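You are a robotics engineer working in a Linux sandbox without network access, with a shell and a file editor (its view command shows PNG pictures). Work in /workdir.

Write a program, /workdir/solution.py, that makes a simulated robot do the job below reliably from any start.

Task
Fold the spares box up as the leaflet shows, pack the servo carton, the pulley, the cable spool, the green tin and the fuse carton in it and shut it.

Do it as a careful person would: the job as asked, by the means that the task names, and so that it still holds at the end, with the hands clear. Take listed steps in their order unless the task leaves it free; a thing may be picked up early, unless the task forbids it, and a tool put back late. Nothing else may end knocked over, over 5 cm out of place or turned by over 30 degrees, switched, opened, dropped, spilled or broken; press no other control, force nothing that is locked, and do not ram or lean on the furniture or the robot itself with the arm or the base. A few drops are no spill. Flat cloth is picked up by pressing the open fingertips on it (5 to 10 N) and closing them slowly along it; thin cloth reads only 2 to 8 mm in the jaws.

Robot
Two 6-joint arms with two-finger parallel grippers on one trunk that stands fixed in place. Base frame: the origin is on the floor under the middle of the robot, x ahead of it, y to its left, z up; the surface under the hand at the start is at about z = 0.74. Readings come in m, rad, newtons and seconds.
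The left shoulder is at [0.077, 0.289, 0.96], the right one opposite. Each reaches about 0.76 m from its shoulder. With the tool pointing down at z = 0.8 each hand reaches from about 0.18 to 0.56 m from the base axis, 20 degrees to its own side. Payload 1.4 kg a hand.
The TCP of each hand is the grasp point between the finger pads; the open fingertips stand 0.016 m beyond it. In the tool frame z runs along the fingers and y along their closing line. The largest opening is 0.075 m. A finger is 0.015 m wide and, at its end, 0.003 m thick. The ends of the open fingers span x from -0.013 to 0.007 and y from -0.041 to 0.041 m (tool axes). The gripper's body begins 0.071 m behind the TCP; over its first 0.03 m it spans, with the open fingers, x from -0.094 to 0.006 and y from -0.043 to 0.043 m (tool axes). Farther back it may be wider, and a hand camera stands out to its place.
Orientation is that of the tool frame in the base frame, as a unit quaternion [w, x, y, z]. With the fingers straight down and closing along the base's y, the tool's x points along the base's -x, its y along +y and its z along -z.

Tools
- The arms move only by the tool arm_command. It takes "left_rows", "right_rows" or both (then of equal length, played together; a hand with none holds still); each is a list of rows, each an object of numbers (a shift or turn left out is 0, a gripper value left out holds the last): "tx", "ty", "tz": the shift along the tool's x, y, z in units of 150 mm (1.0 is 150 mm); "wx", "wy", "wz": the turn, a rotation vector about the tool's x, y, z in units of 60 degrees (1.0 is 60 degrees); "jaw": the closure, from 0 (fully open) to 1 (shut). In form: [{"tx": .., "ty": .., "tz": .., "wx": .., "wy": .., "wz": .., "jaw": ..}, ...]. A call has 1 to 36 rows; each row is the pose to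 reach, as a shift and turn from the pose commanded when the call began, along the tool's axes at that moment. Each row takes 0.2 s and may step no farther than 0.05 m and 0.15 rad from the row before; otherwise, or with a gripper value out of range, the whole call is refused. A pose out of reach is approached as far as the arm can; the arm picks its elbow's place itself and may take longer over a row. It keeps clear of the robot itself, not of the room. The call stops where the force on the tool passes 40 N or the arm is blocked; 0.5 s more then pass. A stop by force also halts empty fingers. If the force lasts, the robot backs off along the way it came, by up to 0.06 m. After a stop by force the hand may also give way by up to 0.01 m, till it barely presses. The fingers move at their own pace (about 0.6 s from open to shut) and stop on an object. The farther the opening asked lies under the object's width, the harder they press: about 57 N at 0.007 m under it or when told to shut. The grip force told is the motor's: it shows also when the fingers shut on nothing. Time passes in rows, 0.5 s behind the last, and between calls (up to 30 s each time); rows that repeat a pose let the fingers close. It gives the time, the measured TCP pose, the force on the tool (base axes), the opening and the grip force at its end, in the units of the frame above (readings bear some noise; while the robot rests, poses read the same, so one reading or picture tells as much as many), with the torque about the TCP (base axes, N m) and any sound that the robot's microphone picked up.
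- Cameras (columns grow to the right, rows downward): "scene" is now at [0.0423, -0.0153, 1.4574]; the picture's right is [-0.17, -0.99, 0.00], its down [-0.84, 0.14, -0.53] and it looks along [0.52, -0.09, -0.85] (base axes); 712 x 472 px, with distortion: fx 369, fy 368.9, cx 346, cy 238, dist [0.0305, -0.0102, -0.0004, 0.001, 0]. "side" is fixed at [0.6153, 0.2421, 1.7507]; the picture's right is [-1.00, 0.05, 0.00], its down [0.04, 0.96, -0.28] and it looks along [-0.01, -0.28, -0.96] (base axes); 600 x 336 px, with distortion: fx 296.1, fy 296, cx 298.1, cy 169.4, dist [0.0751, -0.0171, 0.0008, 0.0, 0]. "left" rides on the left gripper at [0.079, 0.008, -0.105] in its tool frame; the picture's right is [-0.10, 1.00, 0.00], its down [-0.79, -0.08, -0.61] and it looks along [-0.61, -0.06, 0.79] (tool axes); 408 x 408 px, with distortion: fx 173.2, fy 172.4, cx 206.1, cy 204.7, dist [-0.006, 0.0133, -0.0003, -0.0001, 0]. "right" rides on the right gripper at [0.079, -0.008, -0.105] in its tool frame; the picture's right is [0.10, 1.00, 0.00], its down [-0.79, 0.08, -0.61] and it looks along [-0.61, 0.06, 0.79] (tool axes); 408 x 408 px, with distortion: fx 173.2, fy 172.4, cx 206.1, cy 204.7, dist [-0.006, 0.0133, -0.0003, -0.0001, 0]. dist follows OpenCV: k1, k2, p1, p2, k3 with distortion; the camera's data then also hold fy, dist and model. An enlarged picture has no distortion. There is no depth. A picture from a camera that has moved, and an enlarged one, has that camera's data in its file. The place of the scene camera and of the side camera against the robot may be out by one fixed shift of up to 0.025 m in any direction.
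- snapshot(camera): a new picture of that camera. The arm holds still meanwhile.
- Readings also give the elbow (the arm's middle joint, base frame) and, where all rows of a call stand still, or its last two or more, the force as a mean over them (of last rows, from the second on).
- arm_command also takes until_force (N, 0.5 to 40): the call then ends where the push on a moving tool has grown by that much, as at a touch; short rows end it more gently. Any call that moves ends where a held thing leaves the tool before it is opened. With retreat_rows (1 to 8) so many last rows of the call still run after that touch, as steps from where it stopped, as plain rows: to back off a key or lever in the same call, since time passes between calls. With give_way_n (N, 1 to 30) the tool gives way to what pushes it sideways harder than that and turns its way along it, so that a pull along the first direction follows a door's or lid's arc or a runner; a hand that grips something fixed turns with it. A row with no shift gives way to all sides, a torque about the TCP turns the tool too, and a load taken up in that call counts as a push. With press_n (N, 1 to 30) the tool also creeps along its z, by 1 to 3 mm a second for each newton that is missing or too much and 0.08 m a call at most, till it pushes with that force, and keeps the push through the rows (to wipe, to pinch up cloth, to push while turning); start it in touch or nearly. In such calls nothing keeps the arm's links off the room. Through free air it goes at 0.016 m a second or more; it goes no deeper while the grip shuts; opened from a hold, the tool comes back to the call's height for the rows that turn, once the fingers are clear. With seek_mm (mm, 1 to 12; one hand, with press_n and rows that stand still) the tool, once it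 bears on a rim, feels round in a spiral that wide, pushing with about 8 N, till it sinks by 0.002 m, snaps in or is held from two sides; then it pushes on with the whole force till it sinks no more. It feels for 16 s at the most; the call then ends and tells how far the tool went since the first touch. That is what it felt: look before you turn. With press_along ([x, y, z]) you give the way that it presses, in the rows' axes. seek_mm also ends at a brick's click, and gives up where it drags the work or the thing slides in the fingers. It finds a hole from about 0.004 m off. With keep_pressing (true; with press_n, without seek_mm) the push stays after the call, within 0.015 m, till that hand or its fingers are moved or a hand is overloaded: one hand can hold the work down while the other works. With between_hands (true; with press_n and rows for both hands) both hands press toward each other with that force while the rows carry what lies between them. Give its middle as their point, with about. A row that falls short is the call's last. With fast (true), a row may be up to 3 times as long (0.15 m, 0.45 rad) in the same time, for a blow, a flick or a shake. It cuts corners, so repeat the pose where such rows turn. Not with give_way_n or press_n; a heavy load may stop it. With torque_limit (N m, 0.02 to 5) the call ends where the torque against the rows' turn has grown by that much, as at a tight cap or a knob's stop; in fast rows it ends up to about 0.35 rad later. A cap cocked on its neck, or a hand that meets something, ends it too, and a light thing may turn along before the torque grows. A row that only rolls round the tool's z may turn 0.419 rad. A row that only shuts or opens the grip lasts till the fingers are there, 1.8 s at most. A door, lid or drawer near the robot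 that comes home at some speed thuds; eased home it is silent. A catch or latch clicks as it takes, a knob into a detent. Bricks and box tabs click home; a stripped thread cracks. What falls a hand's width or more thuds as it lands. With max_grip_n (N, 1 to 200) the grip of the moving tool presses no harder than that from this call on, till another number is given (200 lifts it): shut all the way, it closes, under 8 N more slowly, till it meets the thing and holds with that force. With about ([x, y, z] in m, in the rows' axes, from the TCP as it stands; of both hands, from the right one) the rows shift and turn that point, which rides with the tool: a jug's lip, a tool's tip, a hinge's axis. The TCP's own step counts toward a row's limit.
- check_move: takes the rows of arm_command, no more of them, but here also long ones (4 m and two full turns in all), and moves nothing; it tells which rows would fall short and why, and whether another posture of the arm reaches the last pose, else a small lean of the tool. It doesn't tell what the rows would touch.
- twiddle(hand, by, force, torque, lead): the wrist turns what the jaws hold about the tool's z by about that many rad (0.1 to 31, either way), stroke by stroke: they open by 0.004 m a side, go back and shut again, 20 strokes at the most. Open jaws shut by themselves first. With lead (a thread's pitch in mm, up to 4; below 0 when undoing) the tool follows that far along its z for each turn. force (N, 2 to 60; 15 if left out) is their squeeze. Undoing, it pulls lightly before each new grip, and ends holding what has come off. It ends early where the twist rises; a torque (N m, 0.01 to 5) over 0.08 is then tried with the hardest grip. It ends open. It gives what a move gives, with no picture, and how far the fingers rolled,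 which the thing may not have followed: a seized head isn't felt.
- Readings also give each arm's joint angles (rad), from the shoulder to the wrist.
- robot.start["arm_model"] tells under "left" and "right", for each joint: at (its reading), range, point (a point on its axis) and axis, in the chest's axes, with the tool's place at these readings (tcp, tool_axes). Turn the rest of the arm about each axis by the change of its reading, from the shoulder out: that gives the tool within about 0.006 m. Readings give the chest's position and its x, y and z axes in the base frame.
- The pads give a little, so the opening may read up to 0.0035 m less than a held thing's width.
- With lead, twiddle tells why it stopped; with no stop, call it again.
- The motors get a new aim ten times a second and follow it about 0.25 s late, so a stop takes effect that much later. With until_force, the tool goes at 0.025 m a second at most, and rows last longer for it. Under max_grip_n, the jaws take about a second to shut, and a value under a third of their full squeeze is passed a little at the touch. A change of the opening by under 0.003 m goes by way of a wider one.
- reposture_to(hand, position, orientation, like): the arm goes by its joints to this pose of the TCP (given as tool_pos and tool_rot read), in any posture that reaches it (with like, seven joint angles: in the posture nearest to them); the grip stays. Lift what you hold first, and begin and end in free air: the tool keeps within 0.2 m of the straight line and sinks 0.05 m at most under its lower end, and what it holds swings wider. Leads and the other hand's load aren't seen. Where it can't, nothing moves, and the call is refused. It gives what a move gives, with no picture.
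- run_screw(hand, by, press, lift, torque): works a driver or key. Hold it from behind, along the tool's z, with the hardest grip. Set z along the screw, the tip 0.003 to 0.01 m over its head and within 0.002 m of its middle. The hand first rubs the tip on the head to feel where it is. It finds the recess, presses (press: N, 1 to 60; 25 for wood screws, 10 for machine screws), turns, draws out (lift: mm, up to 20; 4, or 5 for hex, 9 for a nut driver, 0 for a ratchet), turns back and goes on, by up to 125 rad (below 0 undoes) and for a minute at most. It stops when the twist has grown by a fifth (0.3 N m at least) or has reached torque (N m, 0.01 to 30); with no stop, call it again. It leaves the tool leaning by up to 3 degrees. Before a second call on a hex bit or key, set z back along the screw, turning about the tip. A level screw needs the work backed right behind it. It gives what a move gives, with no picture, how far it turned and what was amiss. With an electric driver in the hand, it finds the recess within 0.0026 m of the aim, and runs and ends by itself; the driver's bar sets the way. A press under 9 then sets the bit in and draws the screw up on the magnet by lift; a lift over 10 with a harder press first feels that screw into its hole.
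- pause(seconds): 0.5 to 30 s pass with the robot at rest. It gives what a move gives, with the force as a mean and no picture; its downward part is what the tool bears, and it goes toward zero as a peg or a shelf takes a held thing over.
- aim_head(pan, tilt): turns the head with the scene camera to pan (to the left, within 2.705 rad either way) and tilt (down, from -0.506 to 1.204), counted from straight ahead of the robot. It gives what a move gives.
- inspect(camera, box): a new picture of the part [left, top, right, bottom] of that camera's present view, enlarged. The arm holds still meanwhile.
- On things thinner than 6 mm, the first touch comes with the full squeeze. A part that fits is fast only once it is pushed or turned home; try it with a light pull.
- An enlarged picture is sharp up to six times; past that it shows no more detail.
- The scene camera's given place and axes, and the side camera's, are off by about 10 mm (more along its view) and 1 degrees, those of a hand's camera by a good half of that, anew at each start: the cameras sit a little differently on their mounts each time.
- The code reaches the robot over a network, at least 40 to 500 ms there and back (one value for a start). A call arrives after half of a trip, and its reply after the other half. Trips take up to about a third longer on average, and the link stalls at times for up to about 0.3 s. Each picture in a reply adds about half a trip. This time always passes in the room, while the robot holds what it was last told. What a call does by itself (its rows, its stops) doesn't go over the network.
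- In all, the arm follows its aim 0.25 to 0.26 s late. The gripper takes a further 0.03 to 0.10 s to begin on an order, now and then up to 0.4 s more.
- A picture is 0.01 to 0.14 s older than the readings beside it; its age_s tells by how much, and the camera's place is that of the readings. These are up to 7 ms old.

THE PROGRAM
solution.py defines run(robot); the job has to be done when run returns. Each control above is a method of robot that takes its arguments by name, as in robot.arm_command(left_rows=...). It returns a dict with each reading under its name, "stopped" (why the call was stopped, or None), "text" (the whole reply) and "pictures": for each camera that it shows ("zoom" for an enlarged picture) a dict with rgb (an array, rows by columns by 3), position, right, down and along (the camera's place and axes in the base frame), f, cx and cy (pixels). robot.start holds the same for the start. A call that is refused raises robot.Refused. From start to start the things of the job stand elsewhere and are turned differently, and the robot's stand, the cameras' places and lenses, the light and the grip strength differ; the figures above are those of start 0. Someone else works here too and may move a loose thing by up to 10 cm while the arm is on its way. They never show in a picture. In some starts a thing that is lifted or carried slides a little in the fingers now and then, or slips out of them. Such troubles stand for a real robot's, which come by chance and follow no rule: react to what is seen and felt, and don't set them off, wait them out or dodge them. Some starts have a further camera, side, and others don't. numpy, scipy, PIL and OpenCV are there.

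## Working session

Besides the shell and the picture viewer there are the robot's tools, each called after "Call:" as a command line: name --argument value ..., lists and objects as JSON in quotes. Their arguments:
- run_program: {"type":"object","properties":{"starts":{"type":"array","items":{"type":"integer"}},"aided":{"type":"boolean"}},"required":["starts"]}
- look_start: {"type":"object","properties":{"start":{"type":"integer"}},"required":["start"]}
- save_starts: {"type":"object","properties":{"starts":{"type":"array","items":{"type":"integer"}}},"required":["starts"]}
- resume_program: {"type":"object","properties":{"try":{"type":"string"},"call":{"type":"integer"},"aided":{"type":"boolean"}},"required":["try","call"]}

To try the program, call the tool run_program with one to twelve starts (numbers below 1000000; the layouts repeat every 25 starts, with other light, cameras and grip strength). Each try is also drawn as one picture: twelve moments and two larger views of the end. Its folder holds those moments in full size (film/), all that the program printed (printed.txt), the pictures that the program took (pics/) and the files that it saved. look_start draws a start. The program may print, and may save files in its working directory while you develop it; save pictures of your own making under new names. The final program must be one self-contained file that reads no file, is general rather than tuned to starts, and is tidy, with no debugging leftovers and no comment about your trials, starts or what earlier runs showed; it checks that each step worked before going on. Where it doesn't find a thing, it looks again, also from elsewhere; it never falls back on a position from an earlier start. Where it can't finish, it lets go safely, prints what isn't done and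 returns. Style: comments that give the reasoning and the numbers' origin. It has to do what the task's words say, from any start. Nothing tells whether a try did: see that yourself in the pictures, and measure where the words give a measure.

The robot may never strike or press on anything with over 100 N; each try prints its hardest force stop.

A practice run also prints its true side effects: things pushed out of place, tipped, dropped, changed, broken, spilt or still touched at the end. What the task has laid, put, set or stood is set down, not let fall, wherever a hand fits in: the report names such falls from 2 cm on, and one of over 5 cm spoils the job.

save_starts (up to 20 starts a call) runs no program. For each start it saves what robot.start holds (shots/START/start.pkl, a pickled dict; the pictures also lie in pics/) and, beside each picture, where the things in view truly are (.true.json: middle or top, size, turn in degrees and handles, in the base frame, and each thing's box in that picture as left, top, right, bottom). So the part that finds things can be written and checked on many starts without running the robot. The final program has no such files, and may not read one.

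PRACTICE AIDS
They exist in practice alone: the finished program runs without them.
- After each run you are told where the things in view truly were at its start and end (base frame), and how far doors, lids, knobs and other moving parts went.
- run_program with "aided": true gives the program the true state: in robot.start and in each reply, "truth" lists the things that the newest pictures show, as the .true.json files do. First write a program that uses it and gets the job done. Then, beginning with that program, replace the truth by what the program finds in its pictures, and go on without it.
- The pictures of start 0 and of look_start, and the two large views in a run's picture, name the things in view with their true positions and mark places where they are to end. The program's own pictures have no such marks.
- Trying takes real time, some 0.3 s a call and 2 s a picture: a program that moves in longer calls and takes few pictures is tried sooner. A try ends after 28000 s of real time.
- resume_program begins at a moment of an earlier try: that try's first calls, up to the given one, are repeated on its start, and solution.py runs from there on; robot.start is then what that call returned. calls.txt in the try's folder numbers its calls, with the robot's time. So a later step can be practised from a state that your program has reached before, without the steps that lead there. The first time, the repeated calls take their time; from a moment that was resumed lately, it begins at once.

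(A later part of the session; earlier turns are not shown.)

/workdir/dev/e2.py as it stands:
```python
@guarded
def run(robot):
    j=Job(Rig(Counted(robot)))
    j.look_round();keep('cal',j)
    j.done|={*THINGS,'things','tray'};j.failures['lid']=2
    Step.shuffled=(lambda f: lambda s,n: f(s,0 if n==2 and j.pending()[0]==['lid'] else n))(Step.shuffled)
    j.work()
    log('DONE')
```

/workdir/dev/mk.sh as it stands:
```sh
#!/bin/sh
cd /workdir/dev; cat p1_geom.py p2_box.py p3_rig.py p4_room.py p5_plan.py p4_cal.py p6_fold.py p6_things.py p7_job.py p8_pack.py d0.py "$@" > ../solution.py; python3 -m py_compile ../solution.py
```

```bash
cd /workdir/dev; cat p6_fold.py
```

```text
# ---------------------------------------------------------------- ways to fold
# A crease keeps half of a brief bend, and 0.6 of it once it has been held for SET seconds.
SET, KEPT = 12.0, 0.585
SIDES = ('left side', 'right side')
# The opening with which the fingers go down astride a wall.
ASTRIDE = 30.0
COMPASS = [np.array([cos(a), sin(a), 0.0]) for a in range(0, 360, 45)]


def leant(direction, deg):
    """The turn that leans an upright hand this far towards a level direction."""
    return rot(cross(UP, direction), deg)


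def leans(*degrees):
    return [(0, EX)] + [(deg, direction) for deg in degrees for direction in COMPASS]


class Straddle:
    """Hand poses for folding a flap that lies on the table, with one hand.

    The inner fingertip pins the card 'inset' mm inside the crease and the outer pad holds the
    flap's edge. Tilting the hand about the inner tip lifts the edge; nothing has to get under it.
    """

    def __init__(self, name, along, flip, pitch, inset, box=np.eye(4), press=21.0):
        self.name, self.along, self.flip, self.pitch, self.inset, self.press = name, along, flip, pitch, inset, press
        _, point, away, _ = PANELS[name]
        out = np.array([*away, 0.0])
        self.frame = box @ pose(np.array([*point, 0.0]) + along * np.abs(cross(UP, out)), np.column_stack([out, cross(UP, out), UP]))

    def moved(self, inset, box):
        return Straddle(self.name, self.along, self.flip, self.pitch, inset, box, self.press)

    def closed(self, tilt):
        """The flap lies flat against the outer pad, at 90 degrees more than the tilt."""
        return self.key(tilt, self.inset * cos(tilt) + 1.5, self.inset * cos(tilt) - 2)

    def over(self, angle, press=None):
        """The outer tip presses the flap over to this angle, half the inset away from its crease."""
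        r = self.inset / 2
        x, z = self.inset + r * cos(angle) + 1.5 * sin(angle), r * sin(angle) - 1.5 * cos(angle) - 1.5
        return self.key(math.degrees(math.atan2(z, x)), math.hypot(x, z), math.hypot(x, z) - 1.5, press, shove=3 * sin(angle))

    def key(self, tilt, opening, jaw=None, press=None, above=0.0, shove=0.0):
        """The inner tip stays put when the fingers stand 'opening' apart; jaw is what is asked of them."""
        F = self.frame
        pin = apply(F, [-self.inset, 0, CARD + 5 * abs(sin(self.pitch)) + 3 * sin(max(tilt, 0)) + above])
        R = F[:3, :3] @ rot(-EY, tilt) @ rot(EX, self.pitch) @ axes(-UP, [0, self.flip, 0])
        middle = pin + F[:3, :3] @ [cos(tilt), 0, sin(tilt)] * opening / 2
        return Key(pose(middle, R), opening if jaw is None else jaw, -(self.press if press is None else press) * UP - shove * F[:3, 0], at=pin)


def straddles(name, alongs, inset, tilt, length=None):
    for (k, along), flip, pitch in itertools.product(enumerate(alongs), (1, -1), (0, -10, 10, -20, 20)):
        s = Straddle(name, along, flip, pitch, inset)
        keys = [s.key(0, 75, above=70), s.key(-3, 75), s.key(30, 60), s.key(tilt, 20)]
        yield Way(keys + ([s.moved(min(1.45 * length, 52), np.eye(4)).over(120)] if length else []), 0.4 * abs(pitch) + k, straddle=s)


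def wall_grips(names, pitches, ys=(0, -30, 30), z=22.0):
    """Tool poses astride a side wall at which the fingers' slanted edge clears the walls at its two ends."""
    for name, flip, pitch, y in itertools.product(names, (1, -1), pitches, ys):
        G = pose([PANELS[name][1][0], y, z], rot(EX, pitch) @ axes(-UP, [0, flip, 0]))
        edge = apply(G, [[-5 - 0.85 * d, 0, -d] for d in range(0, 70, 3)])
        if not ((np.abs(edge[:, 1]) > 62) & (edge[:, 2] < 54)).any():
            yield G, pitch, y


def holds(spots, sides, ys, z=22.0):
    """Ways to hold the box down: shut fingers on one of these spots, or a grip on one of these sides.

    An arm that leans far out is too soft for the full press.
    """
    for (k, spot), (deg, direction) in itertools.product(enumerate(spots), leans(18, 32, 44)):
        for roll, press in itertools.product((0, 50, -50) if deg else range(0, 360, 45), {0: [17], 18: [17], 32: [17, 11], 44: [11]}[deg]):
            R = leant(direction, deg) @ axes(-UP, rot(UP, roll) @ direction)
            key = Key(pose([*spot, CARD + 5 * sin(deg)], R), 0, -press * UP)
            yield Way([key.raised(80), key], 0.05 * deg + 0.3 * k + (17 - press) / 2)
    for (G, pitch, y), press in itertools.product(wall_grips(sides, (0, -15, 15, -30, 30, -42, 42), ys, z), (14, 8)):
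        key = Key(G, ASTRIDE, -press * UP)
        yield Way([key.raised(70), key], 1 + 0.04 * abs(pitch) + (14 - press) / 3)


EAR_BEND = {-1: 142.0, 1: 163.0}


def ear_keys(name, rest, lean, rolls, steps):
    """Shut fingers push an ear round its crease; the side wall rests at 'rest' degrees.

    A push near the crease would tip the side inwards till the ear jams on the card below, so it
    lands 17 mm from the ear's end. Also returns how far the fingers overhang the ear on the whole.
    """
    side, (_, y), (_, away), outline = PANELS[name]
    across = PANELS[side][2][0]
    spot = [across * (HALF_W + 23), away * (max(abs(p[1]) for p in outline) - 17), CARD / 2]
    keys, overhang = [], []
    for part in np.linspace(0, 1, steps + 1):
        angle, roll = -20 + part * (EAR_BEND[away] + 20), rolls[0] + part * (rolls[1] - rolls[0])
        R = lean @ axes(-UP, [across * sin(roll), -away * cos(roll), 0])
        # The push stands the side upright as it goes.
        E = panel_poses({side: np.interp(angle, [0, 60], [rest, max(rest, 87)]), name: angle})[name]
        push, nose = unit(E[:3, 2] * [1, 1, 0]), NOSE @ R.T
        low = nose[nose[:, 2] <= 16]
        lead = (low @ push).max()
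        touch = np.average(low, axis=0, weights=np.exp(low @ push - lead)) * [1, 1, 0]
        touch += push * (lead - touch @ push)
        overhang.append((lead - (nose[:8] @ push).max()) / 16)
        keys.append(Key(pose(apply(E, spot) - touch - push * CARD / 2, R), 0, push * max(angle, 0) / EAR_BEND[away]))
    return keys, max(overhang[0] / 2.5, overhang[1] / 1.6, *overhang[2:])


def ear_pushes(name, rest):
    wall = box_points({PANELS[name][0]: 88}, [n for n in PANELS if n != PANELS[name][0]])
    for (deg, direction), first, turn in itertools.product(leans(14, 28), range(-140, 121, 20), (0, 45, 90)):
        lean, rolls = leant(direction, deg), (first, first + turn)
        keys, overhang = ear_keys(name, rest, lean, rolls, 4)
        if overhang < 0.38 and wall.query(np.concatenate([apply(key.T, NOSE) for key in keys]))[0].min() > 6:
            yield Way([keys[0].raised(60), *keys, keys[3].raised(60)], 0.1 * deg + 0.02 * turn + 15 * overhang, lean=lean, rolls=rolls)


# The front wall, its top and the inner wall are three creases in a row, and whichever bears the
# largest moment takes all the bend. These paths come from a static model of that. A row gives a
# fingertip's y and z, the force (y, z) needed there, the hand's outward lean and its opening.
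# RAISE is for the outer pad, which drags the edge upwards so that the front wall's crease goes first.
RAISE = [(-179, 5, 0, 0, 0, 66), (-168, 6, 1, 1, 0, 66), (-158, 20, 2, 3, 0, 60), (-143, 38, 2.5, 3, 0, 50),
         (-123, 55, 3, 3, 0, 40), (-99, 67, 3, 2, 0, 34), (-72, 70, 3, 0, 0, 30)]
# ROLL is for the inner tip. It keeps pushing inwards till the outer finger is low enough to catch the
# front wall, which the lean brings about sooner; then both go down astride the doubled wall.
ROLL = [(-154, 66, 0, 0, 0, 10), (-110, 76, 1, 0, 0, 40), (-76, 79, 2, -1, 6, 52), (-48, 73, 1, -2, 12, 52),
        (-37, 60, 1, -4, 12, 56), (-35, 50, 0, -6, 12, 58), (-44, 44, -1, -8, 12, 56), (-45, 36, -1, -10, 12, 46),
        (-44, 28, 0, -10, 8, 37), (-46, 19, 0, -8, 4, 32), (-66.6, 15, 0, 0, 0, 10)]
# ROLL_AGAIN is for a wall that has sprung open again, whose top and inner wall already point inwards.
# The outer tip stands it upright and keeps it so, while the inner tip comes down on the inner wall.
ROLL_AGAIN = [(-44, 58, 0, 0, 20, 75), (-7, 58, 4, 0, 20, 75), (-41, 59, 4, 0, 23, 40), (-42, 46, 4, -3, 18, 38),
              (-45, 36, 3, -7, 12, 34), (-44, 28, 2, -9, 8, 35), *ROLL[-2:]]


def front_keys(path, x, flip, pitch):
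    keys = []
    for y, z, fy, fz, lean, jaw in path:
        R = rot(EX, lean) @ rot(EY, pitch) @ axes(-UP, [flip, 0, 0])
        tip, inward = np.array([x, y, z + 5 * abs(sin(pitch))]), R[:, 1] * np.sign(R[1, 1])
        keys.append(Key(pose(tip + inward * (jaw / 2 if path is RAISE else -jaw / 2 - 1.5), R), jaw, [0, fy, fz], at=tip))
    return keys


def roll_path(angles):
    return ROLL_AGAIN if angles.get('top', 0) + angles.get('inner', 0) > 80 else ROLL


def front_ways(angles):
    for shape in itertools.product((0, -35, 35, -65, 65), (1, -1), (0, -10, 10, -20, 20)):
        up, over = front_keys(RAISE, *shape), front_keys(roll_path(angles), *shape)
        keys = [over[0].raised(40), over[0], over[len(over) // 2 - 1], over[-1].raised(70), over[-1]]
        yield Way([up[0].raised(60), up[0], up[-1]] * (angles.get('front', 0) < 27) + keys, 0.03 * abs(shape[0]) + 0.3 * abs(shape[2]), shape=shape)


def tips_down(degrees, directions):
    """Turns of a leaning hand, each with the shut fingers' points about their lowest one."""
    for deg, direction, roll in itertools.product(degrees, directions, range(0, 360, 30)):
        R = leant(direction, deg) @ axes(-UP, [cos(roll), sin(roll), 0])
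        nose = NOSE @ R.T
        lowest = np.average(nose[:8], axis=0, weights=np.exp(-2 * nose[:8, 2]))
        yield deg, R, lowest, nose - lowest


def top_presses():
    """Shut fingers on the wall top, which drives the inner wall's tabs into their slots."""
    for (deg, R, lowest, nose), x in itertools.product(tips_down((15, 30, 42), COMPASS), (-90, -45, 45, 90)):
        key = Key(pose([x, -73.5, 48] - lowest, R), 0, -15 * UP)
        # The fingers' 10 mm long ends are surest to meet the 9 mm wide top if they lie across it.
        yield Way([key.raised(45), key], 0.08 * deg + 0.3 * (10 - np.ptp(nose[nose[:, 2] < 2, 1])))


def shoehorns():
    """Shut fingers that hold the box down by the wall top and lean out of the lid's way.

    Their ends reach in over the inner wall's face (at y = -68.2), so that a flap which isn't quite far enough in
    slides down their side into the box. Far from the middle they keep the box from turning less well.
    """
    for (deg, R, lowest, nose), x, press in itertools.product(tips_down((26, 35, 44, 52), COMPASS[4:] + COMPASS[:1]), (-85, -55, 55, 85), (17, 12)):
        reach, high = nose[:8, 1].max(), nose[nose[:, 2] > 15]
        if reach > 4 and ((reach - high[:, 1]) / high[:, 2]).min() > 0.4:
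            key = Key(pose([x, -70 - reach / 2, 48] - lowest, R), 0, -press * UP)
            yield Way([key.raised(50), key], 0.03 * deg + 0.3 * (10 - reach) + (abs(x) - 55) / 12 + (17 - press) / 2)


def slide_grips(angles, pitches, ys):
    """Ways to take the box along: by a side wall, or under the open fingertips while it has none."""
    tip = angles.get('floor', 0)
    names = [name for name in SIDES if angles.get(name, 0) > 55]
    keys = [(Key(tipped(tip) @ G, ASTRIDE), 0.15 * abs(pitch - tip) + 0.03 * abs(y)) for G, pitch, y in wall_grips(names, tip + np.array(pitches), ys)]
    for y, direction, pitch in () if names else itertools.product((0, 170), COMPASS[::2], pitches):
        G = pose([0, y, CARD + 5 * abs(sin(pitch))], axes(-UP, direction) @ rot(EY, pitch))
        keys.append((Key(G, 75, -14 * UP), 0.15 * abs(pitch) + 0.02 * y))
    return Ways([Way([key.raised(70), key], cost) for key, cost in keys], box_points({}))


def viewpoints(spot, distance, sights):
    """Ways for a hand camera to look at a spot along one of these lines, or nearly.

    The spot is 12 degrees off the fingers' direction, where they hide nothing.
    """
    for (deg, direction), roll in itertools.product(leans(18, 36, 52), range(0, 360, 30)):
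        R = leant(direction, deg) @ axes(-UP, [cos(roll), sin(roll), 0])
        sight = R @ [-sin(12), 0, cos(12)]
        yield Way([Key(pose(spot - distance * sight - R @ LENS, R), 75)], 30 * (1 - (sights @ sight).max()))


def tipping(G, deg):
    """The key for a grip G on a side wall when the floor is tipped so far; the table takes the back crease's moment."""
    return Key(tipped(deg) @ G, 0, -UP * deg / 18, at=np.array([G[0, 3], 121.7, 0]))


def tips(pitches, *options):
    """Ways to grip a side wall with the floor at the first of some angles, and to take it through the rest."""
    for (k, turns), (G, pitch, y) in itertools.product(enumerate(options), wall_grips(SIDES, pitches)):
        keys = [tipping(G, deg).with_jaw(30) for deg in turns]
        yield Way([keys[0].raised(70), *keys, keys[-1].raised(70)], 4 * k + 0.05 * abs(pitch - max(turns) / 2) + 0.03 * abs(y), G=G, turns=turns)


# The lid's crease springs back with about 1.2 N at its front edge, and only the flap's friction on the inner
# wall holds it down. So the flap is left springy, and one fingertip bends it in as it draws the lid down.
# A row names the panel whose outer face is pushed, and how far from its crease; then come the angles of back
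# wall, lid and flap, the force (y, z), and how far the hand has turned from its first lean to its last.

def swing_rows(back, lid):
    """From the open lid to 25 degrees short of shut, where the wings are in and keep the back wall up."""
    if back + lid > AJAR:
        return [('lid', 118, back, lid - 8, 0, 0, 0, 1)]
    if lid < 20:
        rises = [back + lid] + [rise for rise in (45, 60, 75, 90, 103, 115, 128, 141) if rise > back + lid + 5]
        return [('lid', np.interp(rise, [90, 141], [129, 115]), min(rise, 90), max(rise - 90, 0), 0,
                 -2 * sin(rise) * (rise > rises[0]), min(0, 2 * cos(rise)), max(rise - 30, 0) / 125) for rise in rises]
    # A lid that has been bent before gives way sooner than the back wall, and its wings would land on the
    # ears. So the finger stands the back wall up first, and wipes on from there over the lid.
    return [('back', 29, back, lid, 0, 0, 0, 0), ('back', 29, back / 2 + 45, lid, 0, -2.5, 0, 0), ('back', 30, 90, lid, 0, -4.5, 0, 0),
            ('back', 42, 90, lid, 0, -4.5, 0, 0.1), ('lid', 4, 90, lid + 3, 0, -4.5, -2, 0.2), ('lid', 14, 90, max(lid + 8, 52), 0, -4, -3.5, 0.35),
            ('lid', 32, 89, 65, 0, -2.5, -3, 0.55), ('lid', 70, 87, 68, 0, -1, -1.5, 0.8)]


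def tuck_rows(rest):
    """Over the lid's edge onto the flap, in and down with it, and off it. Its crease takes 4.5 N mm a degree."""
    rows = [('lid', 120, 88, 67, 0, -0.5, -1.2, 1), ('lid', 141, 87, 67, 0, -0.5, -1, 1)]
    rows += [('flap', reach, 85, 69, rest + 3, 0, -1, 1) for reach in (4, 12, 21)]
    for back, lid, flap in ((85, 71, 80), (85, 74, 92), (85.5, 77, 98), (86, 81, 97), (86, 83, 96)):
        push = 4.5 * max(flap - rest, 0) / 21
        rows.append(('flap', 21, back, lid, flap, -push * sin(back + lid + flap), -1.8, 1))
    return rows


# A lid that stands further over than this has its flap in already, and only needs pressing home.
AJAR = 163
HOME_ROWS = [('lid', 118, 87, lid, 0, 0, -force, 1) for lid, force in ((72, 0), (82, 1), (88, 3), (93, 3))]


def lid_keys(rows, x, roll, first, last):
    keys = []
    for panel, reach, back, lid, flap, fy, fz, part in rows:
        R = from_rotvec(np.radians(first + (last - first) * part)) @ axes(-UP, [cos(roll), sin(roll), 0])
        L = panel_poses({'back': back, 'lid': lid, 'flap': flap})[panel]
        # The flap is touched with the fingers' very end; the other panels may lie against their side.
        nose = NOSE[NOSE[:, 2] >= (0 if panel == 'flap' else -16)]
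        lead = nose @ R.T @ L[:3, 2]
        touch = np.average(nose, axis=0, weights=np.exp(lead - lead.max()))
        keys.append(Key(pose(apply(L, [x, PANELS[panel][1][1] + reach - touch[2], 0]) - R @ touch, R), 0, [0, fy, fz]))
    return keys


def shut_ways(angles):
    swing, tuck, standing = swing_rows(angles['back'], angles.get('lid', 0)), tuck_rows(angles['flap']), box_points(angles)
    for roll in range(-180, 180, 30):
        def facing(degrees, way, most):
            """Leans at which the fingers' side that faces this way along y overhangs their end by no more than this slope."""
            for deg, direction in leans(*degrees):
                ahead = way * (NOSE @ (leant(direction, deg) @ axes(-UP, [cos(roll), sin(roll), 0])).T)[:, 1]
                if (ahead[NOSE[:, 2] == -20].max() - ahead[:8].max()) / 20 < most:
                    yield deg * cross(UP, direction)

        # A finger that overhangs would press the open lid down, and later touch the flap at its crease only.
        for x, first, last in itertools.product((0, -25, 25), facing((15, 30, 42), -1, 0.12), facing((15, 30, 42), 1, -0.03)):
            keys = lid_keys([*swing[:7:3], tuck[4], tuck[-1], HOME_ROWS[-1]], x, roll, first, last)
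            start = Key(pose(12 * EY) @ keys[0].T, 0)
            if (standing.query(hand_balls(np.array([start.T, start.raised(50).T]), 0))[0] - HAND_BALLS[:, 3]).min() > 2:
                yield Way([start.raised(50), *keys, keys[-1].raised(60)],
                          0.06 * (np.linalg.norm(first) + np.linalg.norm(last)) + 0.08 * abs(x), shape=(x, roll, first, last))


EARS = tuple(f'{hand} {end} ear' for end in ('front', 'back') for hand in SIDE)
TUCKS = ('left wing', 'right wing', 'flap')
# The angles that each move is expected to leave; those of exactly 90 degrees are held by the tabs.
LEAVES = {**{name: {name: 80} for name in SIDES}, **{name: {name: 88} for name in EARS}, **{name: {name: 95} for name in TUCKS[:2]},
          'flap': {'flap': 64}, 'top': {'top': 25}, 'front': dict.fromkeys(('front', 'top', 'inner', *SIDES, *EARS[:2]), 90),
          'back': {'floor': 33, 'back': 0}, 'floor': {'floor': 0, 'back': 33}, 'lid': {'back': 90, 'lid': 90}}


def plan_step(name, angles):
    """The Step for a move when the box's creases stand at these angles."""
    walls, nothing = box_points(angles), box_points({})
    if name in SIDES:
        return Step(Ways(straddles(name, (0,), 24, 34, 45), box_points(angles, [name])), *[{**angles, name: a} for a in (0, 60, 120)])
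    if name in EARS:
        side = PANELS[name][0]
        across, away = PANELS[side][2][0], PANELS[name][2][1]
        spots = [(-across * x, -away * y) for x, y in ((40, 30), (0, 30), (70, -10), (-40, 40))]
        spots += [(x, y) for x in (-60, 60) for y in (-120, 110, 200)]
        return Step(Ways(ear_pushes(name, angles[side]), box_points(angles, [name])), angles,
                    helps=[Ways(holds(spots, [s for s in SIDES if s != side], (0, -35, 35)), walls)])
    if name == 'top':
        return Step(Ways(straddles(name, (0, -25, 25, -92, 92), 19, 37), box_points(angles, ['top', 'inner'])), angles)
    if name == 'front':
        spots = [(x, y) for y in (35, 15, 50) for x in (0, -40, 40, -75, 75)]
        return Step(Ways(front_ways(angles), box_points(angles, ['front', 'top', 'inner', *EARS[:2]])), angles, {**angles, 'front': 70},
                    helps=[Ways(holds(spots, SIDES, (35, 10)), walls), Ways(top_presses(), box_points({**angles, **LEAVES[name]}), slice(-1, None))])
    if name == 'back':
        # The tray stays tipped if it keeps 29 degrees or more; it keeps 0.45 of what it is given, and sags a little.
        ways = tips(range(20, 61, 8), (0, 42, 84, 44), (0, 38, 76, 40))
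        return Step(Ways(ways, nothing), *[{**angles, 'floor': a, 'back': 0} for a in (0, 42, 84)])
    if name in TUCKS:
        alongs = (0, -40, 40) if name == 'flap' else (205, 220, 190)
        return Step(Ways(straddles(name, alongs, 32, 34, None if name == 'flap' else 37), box_points(angles, [name])), angles)
    if name == 'floor':
        return Step(Ways(tips((0, 15, 30, 45), (angles['floor'], 0)), nothing), angles, {**angles, **LEAVES[name]})
    lids = [{**angles, 'back': min(rise, 90), 'lid': max(rise - 90, 0)} for rise in (70, 100, 120, 140, 155)]
    return Step(Ways(shut_ways(angles), nothing), angles, *lids, helps=[Ways(shoehorns(), box_points(angles, also=lids[1:]), slice(-2))])
```

```bash
cd /workdir/dev; cat d0.py; ./mk.sh e3.py e2.py; cat sm.sh lg.sh
```

```text
# ---- debugging helpers (not part of the final program)
import pickle,os,glob
np.set_printoptions(precision=1,suppress=True,linewidth=220)
def log(*a):
    with open('log.txt','a') as f: print(*a,file=f)
def truth_of(r): return {t['name'].replace('spares box ',''):t for t in r.get('truth',[])}
def true_box(r):
    b=truth_of(r)['spares box']
    return on_table(b['centre'][0]*1000,b['centre'][1]*1000,b['yaw'])
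def angles_of(r):
    T=truth_of(r)
    s=' '.join(f"{''.join(w[0] for w in n.split())}={t['now']:.0f}" for n,t in T.items() if 'now' in t and abs(t['now'])>.5)
    if 'spares box' in T:
        b=T['spares box'];s+=f" box{np.array(b['centre'])*1000} y{b['yaw']:.0f} t{b['tilt']}"
    return s
CALLS=[0]
class Counted:
    def __init__(s,robot): s.r=robot;s.start=robot.start;s.Refused=robot.Refused
    def __getattr__(s,n):
        def f(**k):
            CALLS[0]+=1;r=getattr(s.r,n)(**k)
            for l in r['text'].split('\n'):
                if any(w in l for w in('sound','click','heard','thud','short','reach')): log('   !!',CALLS[0],l[:200])
            return r
        return f
def say(tag,g,B,*hs):
    I=inverse(B)
    log(f"[{CALLS[0]}] {tag} t={g.reply.get('time_s')}",*[f"{h[0]} at{apply(I,g[h].at[:3,3])} aim{apply(I,g[h].key.T[:3,3])} F{B[:3,:3].T@g[h].force} w{g[h].width:.1f}" for h in hs],angles_of(g.reply),(g.reply['stopped'] or '')[:60])
def P(B,tip,z,x): return B@pose(tip,axes(z,x))
CAMS={}
def look(g,cam,p,size):
    if cam not in CAMS: CAMS[cam]=g.picture(cam)
    c=CAMS[cam];X=apply(inverse(c.told),p);u,v=c.pixels(X);k=size/2/X[2]*c.f[0];W,H=c.size;a=k*W/H
    r=g.robot.inspect(camera=cam,box=[int(max(0,u-a)),int(max(0,v-k)),int(min(W,u+a)),int(min(H,v+k))])
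    if 'truth' in r: g.reply=dict(g.reply,truth=r['truth'])
def save(name,g,**more):
    pickle.dump(({h:(dict(a.__dict__,model=None,key=(a.key.T,a.key.jaw,a.key.load)),a.model.mount,a.model.x) for h,a in g.arms.items()},CALLS[0],more),open(f'{name}.pkl','wb'));log('saved',name,'after call',CALLS[0])
def load(robot,run,name):
    g=Rig.__new__(Rig);g.robot=Counted(robot);g.reply=robot.start
    A,CALLS[0],more=pickle.load(open(f'/workdir/runs/{run}/{name}.pkl','rb'))
    g.arms={}
    for h,(d,m,x) in A.items():
        a=g.arms[h]=Arm.__new__(Arm);a.__dict__.update(d);a.model=ArmModel(h,m);a.model.x=x;a.adrift=d.get('adrift',False);a.load=None
        k=d.get('key');a.key=Key(k[0],k[1],k[2][:3],k[2][3:]) if k else Key(a.at,d['jaw'])
    return g,more
def tilted(lean,deg): return -UP*cos(deg)-np.array([*lean,0])*sin(deg)
def jsay(tag,g,B,h):
    a=g[h];I=inverse(B)
    log(f"[{CALLS[0]}] {tag} t={g.reply.get('time_s')} at{apply(I,a.at[:3,3])} aim{apply(I,a.key.T[:3,3])} F{B[:3,:3].T@a.force} lag(mrad){1000*(joints_for(h,a.sent)-a.q)}",(g.reply['stopped'] or '')[:40])

DEBUG={}

EX_={}
def tab(j,h,tag):
    t=truth_of(j.rig.reply)
    for k in('front wall','wall top','inner wall','left front ear','right front ear','left side','right side'):
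        if k in t: EX_[k]=t[k]['now']
    f,w,i=[EX_.get(k,0) for k in('front wall','wall top','inner wall')]
    p=apply(panel_poses(dict(front=f,top=w,inner=i))['inner'],[60,-175,1.5]);a=j.rig[h];I=inverse(j.box)
    log(CALLS[0],tag,f'{f:.1f},{w:.1f},{i:.1f} tab {p[1]:.1f} {p[2]:.1f} w{a.width:.1f}',ints(apply(I,a.at[:3,3])[1:]),'F'+ints((I[:3,:3]@a.force)[1:]),'g%.0f'%j.rig.reply[h+'_grip_force'],
        's',*[round(EX_.get(k,0)) for k in('left side','right side')],'c',j.rig.clicks,(j.rig.reply['stopped'] or '')[30:70])

VAR=[]
def VARIANT():
    if not VAR:
        f='/workdir/dev/counter.txt'
        VAR.append(len(open(f).read()));open(f,'a').write('x');log('== VARIANT',VAR[0])
    return VAR[0]
def watch(j,h):
    look(j.rig,'scene',apply(j.box,[0,20,60]),260)
    t=truth_of(j.rig.reply)
    if 'lid' not in t or 'back wall' not in t: peek(j.rig,h)

def lidlog(j,h,tag):
    g=j.rig;a=g[h];I=inverse(j.box)
    r=g.robot.inspect(camera=h,box=[40,40,368,368]);t=truth_of(r)
    if 'lid' not in t or 'flap' not in t and 'lid flap' not in t or tag in('low','off','home','left','later'):
        look(g,'scene',apply(j.box,[0,20,60]),260);t={**truth_of(g.reply),**t}
    o=''
    if 'spares box' in t:
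        b=t['spares box'];Bt=on_table(b['centre'][0]*1000,b['centre'][1]*1000,b['yaw']);o+=' box'+ints([*apply(I,Bt[:3,3])[:2],wrap(b['yaw']-yaw_of(j.box)),b['tilt']])
    P=lambda n,k: apply(I,np.array(t[n][k])*1000)
    if 'back wall' in t: o+=' b%.1f'%t['back wall']['now']
    if 'lid' in t: o+=' l%.1f hinge'%t['lid']['now']+ints(P('lid','pivot')[1:])
    n=[k for k in t if k.endswith('flap')]
    if n:
        p,c=P(n[0],'pivot'),P(n[0],'centre');d=unit((c-p)*[0,1,1]);N=apply(I@a.at,NOSE[:8]);push=np.array([0,-d[2],d[1]]);q=N[(N@push).argmax()]
        o+=' f%.1f at'%t[n[0]]['now']+ints(p[1:])+' tip'+ints((p+35.2*d)[1:])+' r%.0f gap%.1f'%((q-p)@d,-(q-p)@push-1.5)
    log(CALLS[0],tag,'at'+ints(apply(I,a.at[:3,3])[1:]),'lag'+ints(I[:3,:3]@(a.key.T-a.at)[:3,3]),'F'+ints((I[:3,:3]@a.force)[1:]),o,(g.reply['stopped'] or '')[:60])
#!/bin/sh
# one line per try of a run
for d in /workdir/runs/$1_*; do echo "$(basename $d): $(grep '^==\|^FAILED\|^CRASH\|Failed\|Error\|^place\|^DONE' $d/log.txt | sed 's/^== //; s/ cost .* t / t/; s/) (.*/)/; s/left /L/; s/right /R/; s/ left / l/; s/ right / r/' | cut -c1-${2:-70} | tr '\n' '|')"; done
#!/bin/sh
# lg.sh run_start [width]
d=$(ls -d /workdir/runs/$1* | tail -1); cat $d/log.txt | grep -v '^   box\|^blank' | sed 's/  */ /g' | cut -c1-${2:-170}
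```

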